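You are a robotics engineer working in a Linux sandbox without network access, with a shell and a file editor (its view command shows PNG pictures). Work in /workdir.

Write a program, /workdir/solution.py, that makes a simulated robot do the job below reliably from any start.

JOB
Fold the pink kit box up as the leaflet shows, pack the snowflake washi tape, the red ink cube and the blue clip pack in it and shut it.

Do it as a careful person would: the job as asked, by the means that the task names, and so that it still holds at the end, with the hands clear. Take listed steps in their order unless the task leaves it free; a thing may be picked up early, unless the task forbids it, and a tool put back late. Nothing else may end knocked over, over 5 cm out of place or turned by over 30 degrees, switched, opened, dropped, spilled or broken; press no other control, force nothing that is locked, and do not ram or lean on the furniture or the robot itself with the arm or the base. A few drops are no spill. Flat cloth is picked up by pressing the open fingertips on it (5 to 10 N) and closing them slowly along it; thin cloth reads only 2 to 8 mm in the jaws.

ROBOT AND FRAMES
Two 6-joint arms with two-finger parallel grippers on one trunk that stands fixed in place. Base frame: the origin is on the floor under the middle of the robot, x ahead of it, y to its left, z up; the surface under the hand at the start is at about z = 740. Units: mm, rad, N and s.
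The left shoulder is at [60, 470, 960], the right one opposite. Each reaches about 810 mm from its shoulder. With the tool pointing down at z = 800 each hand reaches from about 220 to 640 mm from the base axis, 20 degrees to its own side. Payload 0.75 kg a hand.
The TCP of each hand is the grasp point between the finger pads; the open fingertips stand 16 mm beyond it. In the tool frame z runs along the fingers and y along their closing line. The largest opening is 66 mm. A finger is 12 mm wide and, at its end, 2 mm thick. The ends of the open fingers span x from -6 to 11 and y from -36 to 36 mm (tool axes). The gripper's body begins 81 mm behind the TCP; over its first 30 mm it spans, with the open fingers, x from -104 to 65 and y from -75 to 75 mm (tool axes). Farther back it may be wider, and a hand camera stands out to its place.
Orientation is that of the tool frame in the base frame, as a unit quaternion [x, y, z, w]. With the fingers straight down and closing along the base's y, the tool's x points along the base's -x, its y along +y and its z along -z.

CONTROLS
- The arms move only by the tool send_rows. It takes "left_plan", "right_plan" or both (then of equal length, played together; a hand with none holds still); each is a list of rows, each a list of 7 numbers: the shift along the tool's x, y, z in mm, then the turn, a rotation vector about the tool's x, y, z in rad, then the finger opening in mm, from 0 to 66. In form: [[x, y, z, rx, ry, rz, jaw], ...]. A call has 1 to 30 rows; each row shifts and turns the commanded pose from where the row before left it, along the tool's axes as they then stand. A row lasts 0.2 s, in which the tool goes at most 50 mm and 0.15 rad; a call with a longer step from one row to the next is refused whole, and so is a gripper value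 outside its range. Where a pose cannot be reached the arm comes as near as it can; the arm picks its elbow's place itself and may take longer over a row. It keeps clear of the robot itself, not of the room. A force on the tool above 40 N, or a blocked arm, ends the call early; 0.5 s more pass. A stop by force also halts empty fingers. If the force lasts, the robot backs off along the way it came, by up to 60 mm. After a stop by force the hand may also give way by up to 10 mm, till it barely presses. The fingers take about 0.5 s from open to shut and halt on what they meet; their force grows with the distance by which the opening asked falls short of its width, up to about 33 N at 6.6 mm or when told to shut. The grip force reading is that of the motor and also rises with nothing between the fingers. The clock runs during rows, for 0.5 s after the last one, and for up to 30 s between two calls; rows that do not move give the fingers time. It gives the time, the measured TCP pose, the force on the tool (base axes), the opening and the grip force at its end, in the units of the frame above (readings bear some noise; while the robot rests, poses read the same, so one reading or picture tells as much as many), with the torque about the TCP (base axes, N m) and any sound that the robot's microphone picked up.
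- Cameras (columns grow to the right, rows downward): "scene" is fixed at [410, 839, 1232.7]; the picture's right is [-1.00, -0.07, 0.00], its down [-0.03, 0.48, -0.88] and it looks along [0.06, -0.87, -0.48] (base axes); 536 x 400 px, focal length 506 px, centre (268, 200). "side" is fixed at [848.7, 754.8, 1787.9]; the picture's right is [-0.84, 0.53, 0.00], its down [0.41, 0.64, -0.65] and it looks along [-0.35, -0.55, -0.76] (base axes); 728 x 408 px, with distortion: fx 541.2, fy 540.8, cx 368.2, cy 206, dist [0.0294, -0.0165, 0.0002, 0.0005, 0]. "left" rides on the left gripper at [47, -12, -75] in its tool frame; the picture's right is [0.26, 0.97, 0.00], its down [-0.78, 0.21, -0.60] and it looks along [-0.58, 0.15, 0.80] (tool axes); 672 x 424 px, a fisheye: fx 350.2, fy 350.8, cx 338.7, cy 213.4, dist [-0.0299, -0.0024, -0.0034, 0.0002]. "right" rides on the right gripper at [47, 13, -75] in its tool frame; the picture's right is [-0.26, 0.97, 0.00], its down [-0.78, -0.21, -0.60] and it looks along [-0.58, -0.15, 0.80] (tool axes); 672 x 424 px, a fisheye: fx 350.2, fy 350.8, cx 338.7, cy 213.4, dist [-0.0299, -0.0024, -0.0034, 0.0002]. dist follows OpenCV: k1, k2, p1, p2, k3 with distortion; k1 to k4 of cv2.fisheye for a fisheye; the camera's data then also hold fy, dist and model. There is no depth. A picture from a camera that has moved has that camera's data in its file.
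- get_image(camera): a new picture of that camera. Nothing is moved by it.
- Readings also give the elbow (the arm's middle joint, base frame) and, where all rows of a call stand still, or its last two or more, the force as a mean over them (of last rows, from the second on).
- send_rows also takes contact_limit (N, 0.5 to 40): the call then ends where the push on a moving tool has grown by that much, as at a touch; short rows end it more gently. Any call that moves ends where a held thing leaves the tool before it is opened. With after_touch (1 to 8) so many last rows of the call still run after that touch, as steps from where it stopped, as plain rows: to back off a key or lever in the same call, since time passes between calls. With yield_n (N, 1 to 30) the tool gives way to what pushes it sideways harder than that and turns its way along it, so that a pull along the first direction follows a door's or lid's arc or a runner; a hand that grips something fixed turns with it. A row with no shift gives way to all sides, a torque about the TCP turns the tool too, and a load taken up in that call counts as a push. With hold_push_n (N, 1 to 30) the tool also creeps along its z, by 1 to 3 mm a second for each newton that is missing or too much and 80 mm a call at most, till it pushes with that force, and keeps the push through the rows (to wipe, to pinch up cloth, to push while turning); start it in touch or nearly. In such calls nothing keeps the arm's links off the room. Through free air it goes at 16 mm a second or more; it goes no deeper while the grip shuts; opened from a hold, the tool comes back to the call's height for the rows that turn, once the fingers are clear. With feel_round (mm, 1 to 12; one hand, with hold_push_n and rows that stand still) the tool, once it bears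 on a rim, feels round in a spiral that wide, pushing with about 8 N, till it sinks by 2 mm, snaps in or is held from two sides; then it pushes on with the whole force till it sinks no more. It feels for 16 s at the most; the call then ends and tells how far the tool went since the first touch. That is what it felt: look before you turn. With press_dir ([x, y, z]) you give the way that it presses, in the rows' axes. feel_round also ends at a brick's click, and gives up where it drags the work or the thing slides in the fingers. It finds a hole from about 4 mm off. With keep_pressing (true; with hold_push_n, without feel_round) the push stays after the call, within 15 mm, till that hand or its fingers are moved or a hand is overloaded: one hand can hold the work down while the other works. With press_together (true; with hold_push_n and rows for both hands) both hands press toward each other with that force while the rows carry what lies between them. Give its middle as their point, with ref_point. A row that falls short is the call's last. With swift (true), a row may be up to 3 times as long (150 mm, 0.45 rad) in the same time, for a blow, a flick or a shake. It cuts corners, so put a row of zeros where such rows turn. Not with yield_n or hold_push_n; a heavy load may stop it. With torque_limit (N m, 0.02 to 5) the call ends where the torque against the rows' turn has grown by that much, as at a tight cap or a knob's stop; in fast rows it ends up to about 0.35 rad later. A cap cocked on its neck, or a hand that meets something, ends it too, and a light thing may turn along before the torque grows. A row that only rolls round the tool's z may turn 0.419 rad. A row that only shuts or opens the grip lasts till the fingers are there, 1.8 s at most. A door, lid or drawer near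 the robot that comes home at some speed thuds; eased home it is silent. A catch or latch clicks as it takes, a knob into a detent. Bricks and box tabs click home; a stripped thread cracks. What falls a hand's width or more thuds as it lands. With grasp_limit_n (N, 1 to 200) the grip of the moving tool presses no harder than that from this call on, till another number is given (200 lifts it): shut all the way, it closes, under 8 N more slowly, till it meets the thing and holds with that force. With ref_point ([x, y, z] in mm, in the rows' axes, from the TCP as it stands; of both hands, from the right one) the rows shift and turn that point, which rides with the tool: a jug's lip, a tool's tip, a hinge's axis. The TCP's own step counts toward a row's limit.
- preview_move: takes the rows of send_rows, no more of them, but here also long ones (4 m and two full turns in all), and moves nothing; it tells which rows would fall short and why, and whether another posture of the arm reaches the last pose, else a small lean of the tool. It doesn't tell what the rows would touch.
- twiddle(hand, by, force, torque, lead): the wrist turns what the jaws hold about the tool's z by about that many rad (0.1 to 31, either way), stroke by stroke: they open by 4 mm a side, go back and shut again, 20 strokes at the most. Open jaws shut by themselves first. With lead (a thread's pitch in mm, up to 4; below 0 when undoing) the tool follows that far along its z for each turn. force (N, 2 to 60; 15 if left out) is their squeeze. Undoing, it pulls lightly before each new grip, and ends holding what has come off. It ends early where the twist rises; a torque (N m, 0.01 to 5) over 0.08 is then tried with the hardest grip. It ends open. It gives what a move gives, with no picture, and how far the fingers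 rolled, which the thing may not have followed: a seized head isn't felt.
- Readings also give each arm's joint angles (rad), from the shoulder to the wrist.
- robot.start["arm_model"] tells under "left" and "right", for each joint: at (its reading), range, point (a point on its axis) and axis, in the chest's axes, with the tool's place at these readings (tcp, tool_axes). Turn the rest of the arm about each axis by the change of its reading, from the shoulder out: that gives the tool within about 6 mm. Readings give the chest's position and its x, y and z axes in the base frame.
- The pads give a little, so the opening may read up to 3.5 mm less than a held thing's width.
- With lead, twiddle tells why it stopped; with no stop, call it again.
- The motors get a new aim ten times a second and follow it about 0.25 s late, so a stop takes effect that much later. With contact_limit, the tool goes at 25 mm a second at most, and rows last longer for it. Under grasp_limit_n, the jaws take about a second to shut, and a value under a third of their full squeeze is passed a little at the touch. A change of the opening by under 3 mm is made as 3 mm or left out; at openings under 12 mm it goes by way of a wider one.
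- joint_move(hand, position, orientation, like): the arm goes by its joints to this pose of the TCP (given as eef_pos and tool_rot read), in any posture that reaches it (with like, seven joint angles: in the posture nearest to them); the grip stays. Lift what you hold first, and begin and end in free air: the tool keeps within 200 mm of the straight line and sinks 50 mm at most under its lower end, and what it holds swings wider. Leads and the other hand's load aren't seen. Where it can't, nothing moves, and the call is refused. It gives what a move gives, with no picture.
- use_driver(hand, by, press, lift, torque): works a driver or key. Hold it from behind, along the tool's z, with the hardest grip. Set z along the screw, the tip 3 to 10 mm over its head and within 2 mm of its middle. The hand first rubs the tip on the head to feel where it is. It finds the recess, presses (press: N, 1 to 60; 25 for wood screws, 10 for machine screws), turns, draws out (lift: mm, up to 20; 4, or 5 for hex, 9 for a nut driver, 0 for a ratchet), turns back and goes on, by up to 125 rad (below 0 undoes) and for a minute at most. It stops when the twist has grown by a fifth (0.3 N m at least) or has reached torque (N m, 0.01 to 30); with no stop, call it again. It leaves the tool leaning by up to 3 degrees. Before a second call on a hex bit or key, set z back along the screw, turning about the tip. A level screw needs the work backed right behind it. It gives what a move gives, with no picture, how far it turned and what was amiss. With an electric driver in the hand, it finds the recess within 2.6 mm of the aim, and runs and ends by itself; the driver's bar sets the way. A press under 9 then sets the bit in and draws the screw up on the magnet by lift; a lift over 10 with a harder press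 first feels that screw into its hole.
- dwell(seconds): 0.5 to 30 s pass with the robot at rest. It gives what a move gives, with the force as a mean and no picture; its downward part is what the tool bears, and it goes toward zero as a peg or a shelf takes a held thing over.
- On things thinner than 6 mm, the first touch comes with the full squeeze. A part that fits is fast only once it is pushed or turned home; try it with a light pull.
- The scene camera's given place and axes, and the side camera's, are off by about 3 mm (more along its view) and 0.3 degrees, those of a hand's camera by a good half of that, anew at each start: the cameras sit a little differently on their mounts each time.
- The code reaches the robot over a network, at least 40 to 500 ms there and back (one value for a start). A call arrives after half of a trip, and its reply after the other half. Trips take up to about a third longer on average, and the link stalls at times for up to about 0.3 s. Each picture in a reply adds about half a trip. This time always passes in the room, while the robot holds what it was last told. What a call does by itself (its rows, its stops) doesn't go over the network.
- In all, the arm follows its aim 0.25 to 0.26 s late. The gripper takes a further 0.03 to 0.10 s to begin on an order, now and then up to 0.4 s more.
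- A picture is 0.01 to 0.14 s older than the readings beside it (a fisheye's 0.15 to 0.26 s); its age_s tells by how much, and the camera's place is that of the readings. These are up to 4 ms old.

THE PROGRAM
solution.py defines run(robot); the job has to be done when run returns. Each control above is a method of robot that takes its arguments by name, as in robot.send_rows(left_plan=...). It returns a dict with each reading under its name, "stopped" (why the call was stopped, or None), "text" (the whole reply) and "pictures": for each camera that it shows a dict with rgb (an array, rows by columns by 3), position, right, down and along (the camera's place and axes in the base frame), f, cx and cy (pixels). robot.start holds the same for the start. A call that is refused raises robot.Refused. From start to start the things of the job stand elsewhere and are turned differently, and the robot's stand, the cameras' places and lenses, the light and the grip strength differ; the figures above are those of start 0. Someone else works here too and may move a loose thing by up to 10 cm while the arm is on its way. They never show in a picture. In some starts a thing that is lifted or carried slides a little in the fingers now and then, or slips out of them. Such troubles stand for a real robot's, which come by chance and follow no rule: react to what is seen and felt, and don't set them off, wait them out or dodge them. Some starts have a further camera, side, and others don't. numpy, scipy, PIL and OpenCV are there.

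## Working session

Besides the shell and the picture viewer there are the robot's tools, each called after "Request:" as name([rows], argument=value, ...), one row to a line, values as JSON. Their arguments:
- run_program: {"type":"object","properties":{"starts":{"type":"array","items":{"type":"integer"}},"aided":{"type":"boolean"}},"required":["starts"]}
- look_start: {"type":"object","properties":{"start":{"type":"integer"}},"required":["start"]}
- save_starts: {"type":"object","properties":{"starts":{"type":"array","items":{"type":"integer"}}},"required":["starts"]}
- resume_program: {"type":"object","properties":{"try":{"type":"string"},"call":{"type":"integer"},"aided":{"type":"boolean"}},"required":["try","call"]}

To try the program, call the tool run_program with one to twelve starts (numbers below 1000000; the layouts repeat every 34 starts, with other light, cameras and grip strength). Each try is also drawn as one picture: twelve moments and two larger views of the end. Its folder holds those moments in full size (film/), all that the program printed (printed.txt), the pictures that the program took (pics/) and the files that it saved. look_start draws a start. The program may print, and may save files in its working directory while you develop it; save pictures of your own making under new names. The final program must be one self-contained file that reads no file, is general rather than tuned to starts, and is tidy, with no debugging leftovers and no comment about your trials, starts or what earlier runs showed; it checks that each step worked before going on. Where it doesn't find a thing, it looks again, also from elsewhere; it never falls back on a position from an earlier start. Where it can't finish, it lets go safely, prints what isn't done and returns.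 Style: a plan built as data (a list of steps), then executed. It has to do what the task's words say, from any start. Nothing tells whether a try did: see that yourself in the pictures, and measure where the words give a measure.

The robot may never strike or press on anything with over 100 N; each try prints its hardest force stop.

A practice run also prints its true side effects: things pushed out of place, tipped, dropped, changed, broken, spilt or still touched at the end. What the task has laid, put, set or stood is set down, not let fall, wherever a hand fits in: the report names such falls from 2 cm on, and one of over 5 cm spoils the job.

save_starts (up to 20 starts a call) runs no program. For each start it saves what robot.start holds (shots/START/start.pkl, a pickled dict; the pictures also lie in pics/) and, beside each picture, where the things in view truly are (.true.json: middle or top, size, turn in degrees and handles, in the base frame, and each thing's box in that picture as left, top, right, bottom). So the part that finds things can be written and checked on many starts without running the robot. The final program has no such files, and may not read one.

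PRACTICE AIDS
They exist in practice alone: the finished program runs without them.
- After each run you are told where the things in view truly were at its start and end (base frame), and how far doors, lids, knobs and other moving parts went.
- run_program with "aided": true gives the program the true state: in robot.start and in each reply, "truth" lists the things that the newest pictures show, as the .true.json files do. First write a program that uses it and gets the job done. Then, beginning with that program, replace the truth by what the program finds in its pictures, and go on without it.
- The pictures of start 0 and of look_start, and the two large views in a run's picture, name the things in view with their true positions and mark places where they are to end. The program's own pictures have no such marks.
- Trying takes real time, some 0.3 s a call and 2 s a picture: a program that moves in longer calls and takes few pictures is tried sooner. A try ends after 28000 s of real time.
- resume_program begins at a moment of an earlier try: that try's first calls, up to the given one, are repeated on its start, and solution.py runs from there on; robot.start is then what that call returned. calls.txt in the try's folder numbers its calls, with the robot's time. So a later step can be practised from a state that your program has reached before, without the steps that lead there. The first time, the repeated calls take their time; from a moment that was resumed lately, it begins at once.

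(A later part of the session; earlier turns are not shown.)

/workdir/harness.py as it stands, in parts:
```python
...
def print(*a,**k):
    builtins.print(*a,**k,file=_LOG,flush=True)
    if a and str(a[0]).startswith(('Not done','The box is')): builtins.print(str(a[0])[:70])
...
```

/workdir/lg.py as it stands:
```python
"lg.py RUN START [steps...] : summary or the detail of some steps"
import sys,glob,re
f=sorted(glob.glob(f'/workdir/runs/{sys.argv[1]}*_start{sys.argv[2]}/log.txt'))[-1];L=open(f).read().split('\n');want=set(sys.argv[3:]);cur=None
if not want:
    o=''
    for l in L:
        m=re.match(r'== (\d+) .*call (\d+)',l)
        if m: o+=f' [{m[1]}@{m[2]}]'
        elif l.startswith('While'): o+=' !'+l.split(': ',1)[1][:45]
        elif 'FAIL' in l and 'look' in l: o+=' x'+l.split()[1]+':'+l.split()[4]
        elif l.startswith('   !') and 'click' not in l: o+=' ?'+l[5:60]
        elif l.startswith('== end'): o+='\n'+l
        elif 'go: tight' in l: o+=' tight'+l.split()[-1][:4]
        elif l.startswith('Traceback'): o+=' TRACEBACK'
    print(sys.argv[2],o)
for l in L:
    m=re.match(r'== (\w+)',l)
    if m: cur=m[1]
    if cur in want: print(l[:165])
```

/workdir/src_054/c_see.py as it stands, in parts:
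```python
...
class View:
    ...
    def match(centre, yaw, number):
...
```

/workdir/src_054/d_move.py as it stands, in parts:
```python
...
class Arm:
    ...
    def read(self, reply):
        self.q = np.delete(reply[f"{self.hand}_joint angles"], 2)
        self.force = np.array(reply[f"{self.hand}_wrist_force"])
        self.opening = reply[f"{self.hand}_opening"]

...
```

View /workdir/v/a.png

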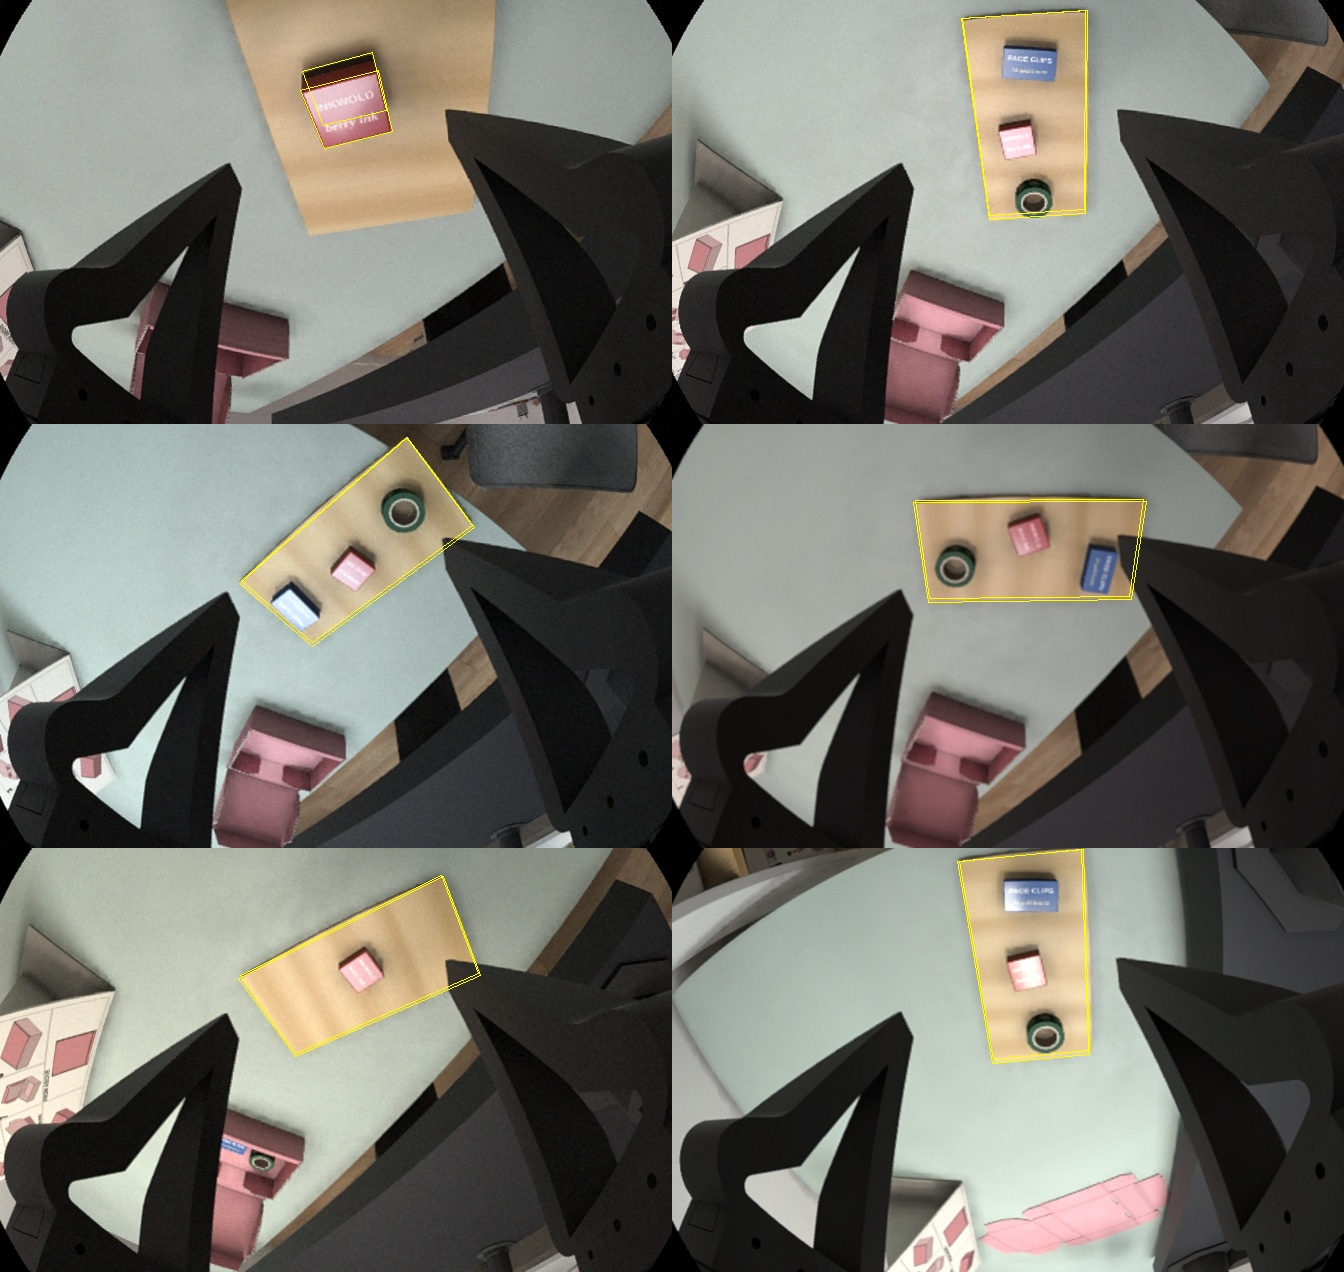

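```bash
cd /workdir && python lg.py 051 9 1 | cut -c1-170; python - <<'P'
import glob,re,numpy as np
for f in sorted(glob.glob('/workdir/runs/0[45]*/log.txt')):
    cur=None;mis=False
    for l in open(f):
        m=re.match(r'== (\d+)',l)
        if m: cur=m[1];mis=False
        if 'MISCHIEF' in l: mis=True
        if l.startswith('While') and not mis and f.split('/')[3]>='049': print(f.split('/')[3],cur,l.strip()[15:140])
P
```

```text
== 1 slide the board aside: call 21 t 34 real 34
   spot 24 scene board ok 0.46 [  1.    8.  180.6] [357, -80, 744]
   spot 26 right board ok 0.74 [ -1.   -4.  179.6] [357, -80, 744]
   spot 26 right washi tape ok 0.50 [  -1.   -4. -156.] [306, -140, 757]
   spot 26 right clip pack ok 0.85 [ 1. -4. 89.] [414, -27, 757]
   spot 26 right ink cube ok 0.85 [  0.   -4.  180.9] [351, -75, 757]
30 drag:1138 r 387,214,-103  |@317,73,9 e 1,-0,-1 F -9,-2,23 o0.0
31 drag:1140 r 387,214,-103  |@392,97,1 e 12,8,-8 F -9,2,8 o0.0
32 drag:1140 r 387,214,-103  |@446,106,1 e 8,3,-6 F -9,1,9 o0.0
33 drag:1140 r 387,214,-103  |@500,118,1 e 2,1,-3 F -10,-0,12 o0.0
34 drag:1140 r 387,214,-103  |@556,132,0 e -0,1,-0 F -11,-0,12 o0.0
35 drag:1142 r 387,214,-103  |@557,132,1 e 1,1,-0 F 2,1,12 o0.0
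   spot 38 right board FAIL 0.30 [ 356.  -325.7    2.4] [363, -110, 744]
   spot 40 right board FAIL 0.31 [ 356.  -325.7    2.4] [363, -110, 744]
   spot 42 scene board ok 0.45 [  1.    8.3 180.6] [363, -110, 744]
   spot 44 right board ok 0.74 [ -1.   -5.7 179.7] [363, -110, 744]
   spot 44 right washi tape ok 0.53 [  -2.    -3.7 -155. ] [311, -167, 757]
   spot 44 right clip pack ok 0.87 [ 1.  -4.7 90. ] [420, -54, 757]
   spot 44 right ink cube ok 0.85 [  1.   -4.7 178.6] [356, -100, 757]
48 drag:1138 r 387,214,-103  |@347,87,7 e 1,1,-1 F -8,-3,21 o0.0
49 drag:1140 r 387,214,-103  |@427,109,7 e 7,5,-1 F -7,-0,13 o0.0
50 drag:1140 r 387,214,-103  |@493,123,8 e 6,3,0 F -7,0,13 o0.0
51 drag:1140 r 387,214,-103  |@568,132,-1 e 13,-5,-8 F -4,2,0 o0.0
52 drag:1142 r 387,214,-103  |@564,130,-0 e 9,-6,-8 F 1,0,-1 o0.0
   spot 55 right board ok 0.62 [ -4.   -4.3 179.9] [368, -232, 744]
   spot 55 right washi tape ok 0.55 [  -3.    -3.3 -151. ] [312, -282, 757]
   spot 55 right clip pack ok 0.89 [-1.  -4.3 91.7] [428, -174, 757]
   spot 55 right ink cube ok 0.89 [-2.  -5.3 90.6] [362, -214, 757]
59 drag:1138 r 387,214,-103  |@446,114,7 e 2,1,-2 F -8,-2,23 o0.0
60 drag:1140 r 387,214,-103  |@500,128,7 e 8,4,-2 F -7,1,12 o0.0
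61 drag:1140 r 387,214,-103  |@552,137,1 e 19,4,-7 F -0,1,0 o0.0
62 drag:1142 r 387,214,-103  |@540,129,0 e 7,-4,-7 F 1,-0,1 o0.0
   spot 65 right board ok 0.66 [ -2.  -8. 180.] [366, -277, 744]
   spot 65 right washi tape ok 0.48 [  -2.   -7. -149.] [308, -321, 757]
   spot 65 right clip pack ok 0.67 [-2.  -9.  90.4] [428, -216, 757]
   spot 65 right ink cube ok 0.71 [-2.  -7.  90.2] [361, -253, 757]
69 drag:1138 r 387,214,-103  |@506,114,7 e 1,-0,-1 F -8,-3,20 o0.0
70 drag:1140 r 387,214,-103  |@551,125,7 e 7,2,-1 F -6,0,12 o0.0
71 drag:1142 r 387,214,-103  |@551,125,7 e 7,2,-1 F 4,1,12 o0.0
   spot 74 right board ok 0.74 [ -4.   -5.1 179.1] [368, -313, 744]
   spot 74 right washi tape ok 0.54 [  -4.    -4.1 -147. ] [309, -356, 757]
   spot 74 right clip pack ok 0.64 [-1.  -5.1 90.1] [430, -252, 757]
   spot 74 right ink cube ok 0.95 [-3.  -5.1 91.2] [363, -288, 757]
74 -> done 387,214,-103 
049_start0 24  shut the lid: the box is not to be seen
049_start1 24  shut the lid: the box is not to be seen
049_start1 24  shut the lid: there is no room to take the tray
049_start10 24  shut the lid: the box is not to be seen
049_start10 24  shut the lid: the box is not to be seen
049_start10 24  shut the lid: the box is not to be seen
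049_start10 24  shut the lid: the box is not to be seen
049_start10 24  shut the lid: the box is not to be seen
049_start2 21  pack the washi tape: the box is not where it was
049_start2 24  shut the lid: the box is not to be seen
049_start3 24  shut the lid: the flap does not go into the box
049_start3 24  shut the lid: the box is not where it was
050_start14 23  pack the clip pack: the box is not where it was
050_start33 1  slide the board aside: the move was stopped: stopped in row 6 (right hand): the force on the tool passed its limit at 42 N (
050_start33 21  pack the washi tape: the washi tape does not lie in its slot
050_start33 21  pack the washi tape: the box is not where it was
050_start33 21  pack the washi tape: the box is not where it was
050_start33 21  pack the washi tape: the box is not where it was
050_start33 21  pack the washi tape: the box is not where it was
050_start33 21  pack the washi tape: the box is not where it was
050_start5 17  fold the back wall up: the box is not where it was
050_start5 24  shut the lid: the box is not where it was
050_start5 24  fold the lid flap: the box is not where it was
050_start5 24  fold the lid flap: the box is not where it was
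050_start5 24  fold the lid flap: the box is not where it was
050_start5 24  fold the lid flap: the box is not where it was
050_start6 23  pack the clip pack: the box is not where it was
050_start7 21  pack the washi tape: the washi tape does not lie in its slot
050_start9 26  slide the board back: the fingertips did not land where they should
050_start9 26  slide the board back: the fingertips did not land where they should
050_start9 26  slide the board back: the fingertips did not land where they should
050_start9 26  slide the board back: the fingertips did not land where they should
051_start17 5  fold the left side up: the box is not where it was
053_start39 2  bring the box between the arms: the move was stopped: stopped in row 5 (right hand): the arm was blocked; the commanded pose
053_start39 10  fold the right front ear in: there is no room for both hands
053_start39 10  fold the right front ear in: there is no room for both hands
053_start39 10  fold the right front ear in: there is no room for both hands
053_start39 10  fold the right front ear in: there is no room for both hands
053_start39 10  fold the right front ear in: there is no room for both hands
053_start39 10  fold the right front ear in: there is no room for both hands
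053_start40 26  slide the board back: the move was stopped: stopped in row 3 (right hand): the force on the tool passed its limit at 43 N (t
053_start41 14  roll the inner wall over: the move was stopped: stopped in row 3 (right hand): the force on the tool passed its limit at 45 
053_start43 17  fold the back wall up: the box is not where it was
053_start43 17  fold the back wall up: the box is not to be seen
053_start43 17  fold the back wall up: the box is not where it was
053_start43 17  fold the back wall up: the box is not where it was
053_start43 17  fold the back wall up: the box is not where it was
053_start43 17  fold the back wall up: the box is not where it was
```

```bash
cd /workdir && python lg.py 051 17 4 5 | cut -c1-150 | sed -n 1,60p
```

```text
== 4 start the right side: call 131 t 230 real 272
136 drag:1138 r 366,14,2  |@1,-143,3 e 1,-1,-0 F -5,-2,9 o0.0
137 drag:1140 r 400,26,6  |@46,-131,3 e 1,-1,-0 F -6,-4,11 o0.0
138 drag:1140 r 428,37,9  |@84,-119,3 e -1,-0,0 F -9,-3,12 o0.0
139 drag:1142 r 429,37,9  |@84,-119,3 e -1,0,0 F -1,-3,14 o0.0
   look 141 scene ok 314/323 s1 [-3.1  2.  -0.2] 
   look 143 right ok 122/119 s1 [-8.7  1.3 -0.4] 
   plan 14 right ('right side', 1, -22)
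   look 146 right ok 187/193 s1 [-9.   0.9  0.1] 
   look 150 right ok 172/175 s1 [-8.6  1.  -0.3] 
154 find_edge:1322 r 429,37,9  |@-101,-2,8 e 3,-2,0 F -7,-3,3 o40.6
155 lift_edge:1336 r 443,40,9 z45 t36 bw=10 ls=21 rs=35 fw=2 rlw=4 |@-54,-3,132 e 4,-3,-1 F -3,-2,-2 o40.3
156 lift_edge:1337 r 430,38,9 z15 t11 bw=2 ls=20 rs=11 rlw=2 |@-93,-2,53 e 3,-2,1 F -2,0,2 o40.6
157 lift_edge:1338 r 429,38,9 z11 t8 ls=13 rs=8 |@-105,4,93 e 1,4,1 F 0,-1,-3 o40.0
   look 161 right FAIL 95/185 s5 [-7.6 -1.  -0.3] rs=15/7 ls=8/13 rlw=0/2
161 -> done 428,39,9 z7 t5 bw=1 rs=7
== 5 fold the left side up: call 161 t 285 real 334
   plan 12 right ('left side', 1, -22)
   look 164 right FAIL 97/186 s5 [-7.6 -1.  -0.3] rs=15/7 ls=8/13 rlw=0/2
   look 166 right FAIL 97/207 s8 [-7.6 -1.  -0.3] rs=15/7 ls=8/13 rlw=0/2
While trying to fold the left side up: the box is not where it was
   look 175 scene ok 186/258 s4 [-0.1  1.2 -0.5] rs=1/7 ls=23/13 rlw=0/2
   look 175 side ok 231/274 s1 [ 2.4  0.5 -0.5] rs=0/7 ls=22/13 rlw=0/2
   look 177 left FAIL 108/182 s7 [ 2.4  0.5 -0.5] rs=0/7 ls=22/13 rlw=0/2
   look 179 left ok 66/78 s6 [-7.2  3.8 -0.8] rs=0/7 ls=0/13 rlw=-0/2
184 drag:1138 r 427,38,8 rs=10 fw=-0 |@-0,-142,4 e -0,-0,1 F 6,-0,17 o0.0
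185 drag:1140 r 391,24,4  |@-50,-152,4 e -3,2,1 F 6,3,8 o0.0
186 drag:1140 r 362,9,1  |@-91,-162,3 e -3,2,-0 F 6,3,8 o0.0
187 drag:1142 r 362,9,1  |@-91,-163,4 e -3,1,-0 F -0,0,2 o0.0
   look 189 scene ok 302/323 s6 [-2.8  7.2 -0.1] rs=4/11 rlw=0/2
   look 191 right ok 220/217 s2 [-6.   0.9 -0.3] rs=4/11 rlw=0/2
   plan 8 left ('left side', 1, -38)
   look 194 left ok 88/99 s1 [-7.7 -1.1 -0.2] rs=5/11
   look 198 left FAIL 36/97 s1 [-6.7 -0.1 -0.2] rs=5/11 ls=12/5
202 find_edge:1322 l 361,8,1 z3 t2 ls=2 rlw=1 |@105,2,8 e -0,2,1 F 6,-2,1 o39.7
203 lift_edge:1336 l 347,7,1 z46 t36 bw=11 ls=36 rs=21 fw=4 |@52,-3,126 e -10,-3,-7 F 6,-3,-2 o39.7
204 lift_edge:1337 l 360,8,1 z16 t12 bw=2 ls=12 rs=17 fw=2 |@93,-4,52 e -7,-4,-0 F -3,3,2 o39.7
205 lift_edge:1338 l 361,8,1 z11 t8 bw=1 ls=8 rs=15 |@110,1,96 e -0,1,4 F -1,-1,-2 o39.4
   look 209 left ok 85/96 s1 [-7.3 -1.  -0.4] rs=5/15
214 drag:1138 r 361,8,1 bw=0 ls=10 fw=-0 |@0,-141,3 e 0,1,-0 F -5,-1,10 o0.0
215 drag:1140 r 398,24,4  |@46,-125,3 e 1,-1,-0 F -7,-4,13 o0.0
216 drag:1140 r 430,39,6  |@85,-109,3 e 1,-0,0 F -8,-4,15 o0.0
217 drag:1142 r 430,39,6  |@85,-109,3 e 1,0,0 F 1,-0,16 o0.0
   look 219 scene ok 305/323 s3 [-4.8  5.7  0.3] rs=7/14
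   look 221 right ok 83/110 s3 [-8.4  1.9  0. ] rs=8/14
   plan 12 right ('left side', 1, -22)
   look 224 right ok 171/192 s5 [-9.1  0.4  0. ] rs=10/14
   look 228 right ok 140/153 s1 [-9.  -0.1 -0.1] 
232 find_edge:1322 r 430,39,6  |@-100,-1,8 e 4,-1,1 F -7,-3,2 o40.6
234 fold_up:1389 r 431,41,6 lbe=-8 ls=139 lfe=-8 |@-29,3,33 e 0,3,6 F -7,-7,10 o40.3
236 fold_up:1391 r 431,41,6 lbe=-2 ls=83 lfe=-2 |@-64,1,43 e 1,1,1 F 2,3,-2 o40.0
237 fold_up:1393 r 431,41,6  |@-112,2,96 e 1,2,-2 F 2,4,-1 o40.0
   look 238 right ok 159/176 s11 [-11.4  -2.   -0.4] 
240 -> done 431,41,6 
```

```bash
cd /workdir && python - <<'P'
import glob,re,numpy as np
for f in sorted(glob.glob('/workdir/runs/0[45]*/log.txt')):
    cur=None;last={}
    for l in open(f):
        m=re.match(r'== (\d+)',l)
        if m: cur=int(m[1])
        m=re.match(r'   spot (\d+) \w+ (.*?) (ok|FAIL) .*\[(-?\d+), (-?\d+), (\d+)\]$',l.rstrip())
        if m and m[2]!='board':
            p=np.array([int(m[4]),int(m[5]),int(m[6])]);b=last.get('board')
            if m[2] in last and cur>1 and p[2]>754 and np.linalg.norm(p-last[m[2]][0])>12: print(f.split('/')[3],cur,m[1],m[2],last[m[2]],p)
            last[m[2]]=(p,cur)
P
```

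```text
049_start2 21 489 washi tape (array([ 323, -413,  757]), 21) [ 334 -384  757]
050_start4 23 490 clip pack (array([ 327, -423,  757]), 23) [397  12 768]
050_start9 21 485 washi tape (array([ 311, -208,  757]), 1) [ 359 -287  757]
050_start9 22 501 ink cube (array([ 359, -141,  757]), 1) [ 416 -228  757]
050_start9 23 521 clip pack (array([425, -99, 757]), 1) [ 488 -195  757]
052_start17 23 786 ink cube (array([ 354, -335,  757]), 23) [379  54 771]
052_start17 23 820 ink cube (array([379,  54, 771]), 23) [405  -4 771]
052_start23 23 744 ink cube (array([ 368, -334,  757]), 23) [ 369 -295  757]
052_start26 21 629 washi tape (array([ 327, -395,  757]), 21) [ 333 -262  769]
052_start27 23 681 ink cube (array([ 423, -269,  757]), 23) [ 417 -221  757]
052_start31 22 649 clip pack (array([ 342, -415,  757]), 22) [ 368 -311  768]
054_start42 23 675 ink cube (array([ 413, -314,  757]), 23) [ 444 -371  757]
```

```bash
cd /workdir && python - <<'P'
import glob,re,numpy as np
for f in sorted(glob.glob('/workdir/runs/05[1234]*/log.txt')):
    cur=None;mis=False;L=open(f).read().split('\n')
    for i,l in enumerate(L):
        m=re.match(r'== (\d+)',l)
        if m: cur=int(m[1]);mis=False
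        if 'MISCHIEF' in l: mis=True
        m=re.match(r'   look (\d+) (left|right) FAIL (\d+)/(\d+)',l)
        if m and not mis and cur not in (21,22,23): print(f.split('/')[3],cur,l.strip()[:90],'| next:',L[i+1].strip()[:30])
P
```

```text
051_start15 6 look 215 left FAIL 28/47 s1 [-3.2 -0.1 -0.6] rs=90/81 | next: 217 -> done 352,7,3
051_start16 5 look 154 right FAIL 42/82 s7 [-4.3 -2.9  0.9] ls=90/84 lfe=0/-7 lbe=-0/-7 | next: 156 -> done 434,44,6
051_start17 4 look 161 right FAIL 95/185 s5 [-7.6 -1.  -0.3] rs=15/7 ls=8/13 rlw=0/2 | next: 161 -> done 428,39,9 z7 t5 bw=
051_start17 5 look 164 right FAIL 97/186 s5 [-7.6 -1.  -0.3] rs=15/7 ls=8/13 rlw=0/2 | next: look 166 right FAIL 97/207 s8 
051_start17 5 look 166 right FAIL 97/207 s8 [-7.6 -1.  -0.3] rs=15/7 ls=8/13 rlw=0/2 | next: While trying to fold the left 
051_start17 5 look 177 left FAIL 108/182 s7 [ 2.4  0.5 -0.5] rs=0/7 ls=22/13 rlw=0/2 | next: look 179 left ok 66/78 s6 [-7.
051_start17 5 look 198 left FAIL 36/97 s1 [-6.7 -0.1 -0.2] rs=5/11 ls=12/5 | next: 202 find_edge:1322 l 361,8,1 z
051_start5 4 look 214 right FAIL 58/99 s3 [ 3.3 -4.1  0.7] rs=-1/7 ls=8/13 rlw=0/2 | next: 218 find_edge:1322 r 431,33,7 
052_start17 24 look 850 left FAIL 13/38 s0 [-7.3  3.4 -0. ] | next: look 852 left ok 219/275 s1 [-
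052_start17 24 look 858 left FAIL 13/37 s0 [-7.4  2.2  0.2] | next: 860 swing_lid:1529 l 345,60,1 
052_start23 24 look 769 left FAIL 15/44 s1 [-6.   5.7 -0.1] bw=34/25 | next: look 771 left ok 218/317 s2 [-
052_start23 24 look 777 left FAIL 13/43 s3 [-7.3  3.5  1.2] bw=33/25 | next: 779 swing_lid:1529 l 343,58,1 
052_start28 17 look 509 left FAIL 40/67 s0 [-3.5  4.2  1. ] bw=51/42 lid=0/11 | next: 511 swing_lid:1529 l 357,11,2 
053_start40 24 look 783 left FAIL 10/42 s0 [-0.6  1.7  0.2] bw=33/28 | next: look 785 left ok 206/271 s2 [-
053_start40 24 look 791 left FAIL 16/47 s1 [-1.4 -1.1  0.7] bw=33/28 | next: 793 swing_lid:1563 l 340,56,1 
053_start41 12 look 411 left FAIL 137/273 s5 [2.3 2.8 0.1] ls=84/70 | next: look 414 scene ok 242/251 s0 [
053_start43 16 look 477 left FAIL 62/119 s1 [ 1.1 -1.4 -0.6] rs=88/82 ls=87/77 rfe=90/84 lfe=90/85 fw=88/ | next: 479 -> done 346,-7,9
053_start43 17 look 482 right FAIL 45/151 s6 [ 1.1 -2.4 -0.6] rs=88/82 ls=87/77 rfe=90/84 lfe=90/85 fw=88 | next: look 484 right FAIL 59/132 s2 
053_start43 17 look 484 right FAIL 59/132 s2 [ 1.1 -2.4 -0.6] rs=88/82 ls=87/77 rfe=90/84 lfe=90/85 fw=88 | next: While trying to fold the back 
053_start43 17 look 492 left FAIL 89/269 s4 [-2.9  7.   1. ] rs=88/82 ls=87/77 rfe=90/84 lfe=90/85 fw=88/ | next: look 494 left FAIL 71/187 s2 [
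053_start43 17 look 494 left FAIL 71/187 s2 [-2.9  7.   1. ] rs=88/82 ls=87/77 rfe=90/84 lfe=90/85 fw=88/ | next: look 497 right FAIL 88/212 s4 
053_start43 17 look 497 right FAIL 88/212 s4 [-2.9  7.   1. ] rs=88/82 ls=87/77 rfe=90/84 lfe=90/85 fw=88 | next: look 499 right FAIL 92/170 s2 
053_start43 17 look 499 right FAIL 92/170 s2 [-2.9  7.   1. ] rs=88/82 ls=87/77 rfe=90/84 lfe=90/85 fw=88 | next: look 508 left FAIL 92/270 s1 [
053_start43 17 look 508 left FAIL 92/270 s1 [2.  7.  4.4] rs=88/82 ls=87/77 rfe=90/84 lfe=90/85 fw=88/40  | next: look 510 left FAIL 113/202 s8 
053_start43 17 look 510 left FAIL 113/202 s8 [2.  7.  4.4] rs=88/82 ls=87/77 rfe=90/84 lfe=90/85 fw=88/40 | next: look 513 right FAIL 88/205 s1 
053_start43 17 look 513 right FAIL 88/205 s1 [2.  7.  4.4] rs=88/82 ls=87/77 rfe=90/84 lfe=90/85 fw=88/40 | next: look 515 right FAIL 86/176 s1 
053_start43 17 look 515 right FAIL 86/176 s1 [2.  7.  4.4] rs=88/82 ls=87/77 rfe=90/84 lfe=90/85 fw=88/40 | next: look 524 right FAIL 95/207 s3 
053_start43 17 look 524 right FAIL 95/207 s3 [  2.  -25.    9.4] rs=88/82 ls=87/77 rfe=90/84 lfe=90/85 fw | next: look 526 right FAIL 101/192 s9
053_start43 17 look 526 right FAIL 101/192 s9 [  2.  -25.    9.4] rs=88/82 ls=87/77 rfe=90/84 lfe=90/85 f | next: look 529 left FAIL 76/265 s5 [
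053_start43 17 look 529 left FAIL 76/265 s5 [  2.  -25.    9.4] rs=88/82 ls=87/77 rfe=90/84 lfe=90/85 fw= | next: look 531 left FAIL 141/267 s5 
053_start43 17 look 531 left FAIL 141/267 s5 [  2.  -25.    9.4] rs=88/82 ls=87/77 rfe=90/84 lfe=90/85 fw | next: While trying to fold the back 
053_start43 17 look 538 right FAIL 83/197 s2 [-3.4  2.   0.5] rs=88/82 ls=87/77 rfe=90/84 lfe=90/85 fw=88 | next: look 540 right FAIL 86/168 s1 
053_start43 17 look 540 right FAIL 86/168 s1 [-3.4  2.   0.5] rs=88/82 ls=87/77 rfe=90/84 lfe=90/85 fw=88 | next: look 543 left FAIL 89/273 s4 [
053_start43 17 look 543 left FAIL 89/273 s4 [-3.4  2.   0.5] rs=88/82 ls=87/77 rfe=90/84 lfe=90/85 fw=88/ | next: look 545 left FAIL 82/188 s16 
053_start43 17 look 545 left FAIL 82/188 s16 [-3.4  2.   0.5] rs=88/82 ls=87/77 rfe=90/84 lfe=90/85 fw=88 | next: look 554 right FAIL 93/203 s1 
053_start43 17 look 554 right FAIL 93/203 s1 [  6.  -21.   -0.6] rs=88/82 ls=87/77 rfe=90/84 lfe=90/85 fw | next: look 556 right FAIL 94/178 s3 
053_start43 17 look 556 right FAIL 94/178 s3 [  6.  -21.   -0.6] rs=88/82 ls=87/77 rfe=90/84 lfe=90/85 fw | next: look 559 left FAIL 104/257 s6 
053_start43 17 look 559 left FAIL 104/257 s6 [  6.  -21.   -0.6] rs=88/82 ls=87/77 rfe=90/84 lfe=90/85 fw | next: look 561 left ok 113/181 s1 [ 
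053_start43 17 look 564 right FAIL 20/97 s7 [  6.1 -20.8   0.2] rs=88/82 ls=87/77 rfe=90/84 fw=88/40 wt=1 | next: look 566 right FAIL 83/246 s14
053_start43 17 look 566 right FAIL 83/246 s14 [  6.1 -20.8   0.2] rs=88/82 ls=87/77 rfe=90/84 fw=88/40 wt | next: While trying to fold the back 
053_start43 17 look 574 right FAIL 83/196 s1 [-3.   0.9  0.4] rs=88/82 ls=87/77 rfe=90/84 fw=88/40 wt=100 | next: look 576 right FAIL 92/170 s2 
053_start43 17 look 576 right FAIL 92/170 s2 [-3.   0.9  0.4] rs=88/82 ls=87/77 rfe=90/84 fw=88/40 wt=100 | next: look 579 left FAIL 91/281 s4 [
053_start43 17 look 579 left FAIL 91/281 s4 [-3.   0.9  0.4] rs=88/82 ls=87/77 rfe=90/84 fw=88/40 wt=100/ | next: look 581 left FAIL 79/196 s17 
053_start43 17 look 581 left FAIL 79/196 s17 [-3.   0.9  0.4] rs=88/82 ls=87/77 rfe=90/84 fw=88/40 wt=100 | next: look 590 right FAIL 93/197 s1 
053_start43 17 look 590 right FAIL 93/197 s1 [  6.  -21.    0.2] rs=88/82 ls=87/77 rfe=90/84 fw=88/40 wt= | next: look 592 right FAIL 99/186 s6 
053_start43 17 look 592 right FAIL 99/186 s6 [  6.  -21.    0.2] rs=88/82 ls=87/77 rfe=90/84 fw=88/40 wt= | next: look 595 left FAIL 102/253 s6 
053_start43 17 look 595 left FAIL 102/253 s6 [  6.  -21.    0.2] rs=88/82 ls=87/77 rfe=90/84 fw=88/40 wt= | next: look 597 left ok 112/181 s0 [ 
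053_start43 17 look 600 right FAIL 39/90 s10 [  6.1 -20.6   0.1] rs=88/82 ls=87/77 rfe=90/84 fw=88/40 wt= | next: look 602 right FAIL 80/246 s12
053_start43 17 look 602 right FAIL 80/246 s12 [  6.1 -20.6   0.1] rs=88/82 ls=87/77 rfe=90/84 fw=88/40 wt | next: While trying to fold the back 
053_start43 17 look 610 right FAIL 86/189 s3 [-2.7  0.3  0.4] rs=88/82 ls=87/77 rfe=90/84 fw=88/40 wt=102 | next: look 612 right FAIL 84/164 s2 
053_start43 17 look 612 right FAIL 84/164 s2 [-2.7  0.3  0.4] rs=88/82 ls=87/77 rfe=90/84 fw=88/40 wt=102 | next: look 615 left FAIL 97/277 s4 [
053_start43 17 look 615 left FAIL 97/277 s4 [-2.7  0.3  0.4] rs=88/82 ls=87/77 rfe=90/84 fw=88/40 wt=102/ | next: look 617 left FAIL 85/198 s15 
053_start43 17 look 617 left FAIL 85/198 s15 [-2.7  0.3  0.4] rs=88/82 ls=87/77 rfe=90/84 fw=88/40 wt=102 | next: look 626 right FAIL 86/191 s4 
053_start43 17 look 626 right FAIL 86/191 s4 [  6.  -17.    0.1] rs=88/82 ls=87/77 rfe=90/84 fw=88/40 wt= | next: look 628 right FAIL 106/189 s7
053_start43 17 look 628 right FAIL 106/189 s7 [  6.  -17.    0.1] rs=88/82 ls=87/77 rfe=90/84 fw=88/40 wt | next: look 631 left FAIL 105/270 s4 
053_start43 17 look 631 left FAIL 105/270 s4 [  6.  -17.    0.1] rs=88/82 ls=87/77 rfe=90/84 fw=88/40 wt= | next: look 633 left ok 110/180 s1 [ 
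053_start43 17 look 636 right FAIL 13/79 s9 [  7.  -22.    0.1] rs=88/82 ls=87/77 rfe=90/84 fw=88/40 wt=1 | next: look 638 right FAIL 84/252 s13
053_start43 17 look 638 right FAIL 84/252 s13 [  7.  -22.    0.1] rs=88/82 ls=87/77 rfe=90/84 fw=88/40 wt | next: While trying to fold the back 
053_start43 17 look 646 right FAIL 99/197 s3 [-2.6  0.3  0.5] rs=88/82 ls=87/77 rfe=90/84 fw=88/40 wt=103 | next: look 648 right FAIL 70/146 s2 
053_start43 17 look 648 right FAIL 70/146 s2 [-2.6  0.3  0.5] rs=88/82 ls=87/77 rfe=90/84 fw=88/40 wt=103 | next: look 651 left FAIL 95/285 s4 [
053_start43 17 look 651 left FAIL 95/285 s4 [-2.6  0.3  0.5] rs=88/82 ls=87/77 rfe=90/84 fw=88/40 wt=103/ | next: look 653 left FAIL 78/200 s17 
053_start43 17 look 653 left FAIL 78/200 s17 [-2.6  0.3  0.5] rs=88/82 ls=87/77 rfe=90/84 fw=88/40 wt=103 | next: look 662 right FAIL 95/167 s2 
053_start43 17 look 662 right FAIL 95/167 s2 [ 10.  -21.    0.1] rs=88/82 ls=87/77 rfe=90/84 fw=88/40 wt= | next: look 664 right ok 101/150 s5 [
053_start43 17 look 667 right FAIL 22/83 s3 [  2.7 -32.4   0.2] rs=88/82 ls=87/77 rfe=90/84 fw=88/40 wt=1 | next: look 669 right FAIL 65/233 s6 
053_start43 17 look 669 right FAIL 65/233 s6 [  2.7 -32.4   0.2] rs=88/82 ls=87/77 rfe=90/84 fw=88/40 wt= | next: While trying to fold the back 
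053_start44 14 look 453 right FAIL 60/110 s0 [ 1.3 -0.9 -0.3] fw=50/32 wt=37/51 | next: look 455 right ok 187/256 s0 [
053_start44 14 look 460 right FAIL 29/80 s0 [ 2.4 -1.4 -0.6] fw=50/32 wt=37/51 | next: 462 roll_over:1538 r 350,12,6 
054_start40 6 look 255 left FAIL 27/54 s2 [ 0.6 -0.1 -0.3] rs=90/81 | next: 257 -> done 358,4,3
054_start46 6 look 245 left FAIL 44/83 s2 [8.5 4.5 0.2] rs=90/81 lfe=0/-7 lbe=-0/-7 | next: 247 -> done 341,7,1
054_start47 6 look 285 right FAIL 91/170 s4 [ 0.5  8.1 -0.1] | next: look 289 scene ok 270/290 s2 [
```

```bash
cd /workdir; ls; wc -l src/*; cat build.sh
```

```text
build.sh
cam.py
dev.py
dry.py
e1.py
e2.py
ed.py
exp1.py
exp2.py
exp3.py
exp4.py
exp5.py
exp6.py
harness.py
kin.py
lay.py
lg.py
lk.py
model.py
off.py
old_skills.py
ov.py
pics
poses.json
ref.npy
runs
see.py
sheet.py
shots
solution.py
src
src_049
src_050
src_051
src_052
src_053
src_054
src_ok046
src_ok047
start0
t1.py
t10.py
t11.py
t12.py
t13.py
t14.py
t15.py
t16.py
t17.py
t18.py
t19.py
t2.py
t20.py
t21.py
t22.py
t23.py
t24.py
t25.py
t26.py
t27.py
t28.py
t29.py
t3.py
t30.py
t31.py
t32.py
t33.py
t34.py
t35.py
t4.py
t5.py
t6.py
t7.py
t8.py
t9.py
v
x0.py
x1.py
x2.py
x3.py
x4.py
x5.py
x6.py
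x7.py
xlib.py
   101 src/a_kin.py
   139 src/b_box.py
   302 src/c_see.py
   216 src/d_move.py
   101 src/e_room.py
   774 src/f_skills.py
   275 src/g_pack.py
    93 src/h_plan.py
  2001 total
#!/bin/bash
cd /workdir; python - "$@" <<'P'
import sys,glob
parts=[open(f).read().rstrip()+'\n' for f in sorted(glob.glob('src/*.py'))]
s='\n\n'.join(parts)+''.join('\n'+open(f).read() for f in sys.argv[1:])
open('solution.py','w').write(s);compile(s,'solution.py','exec');print(len(s.split('\n')),'lines')
P
```

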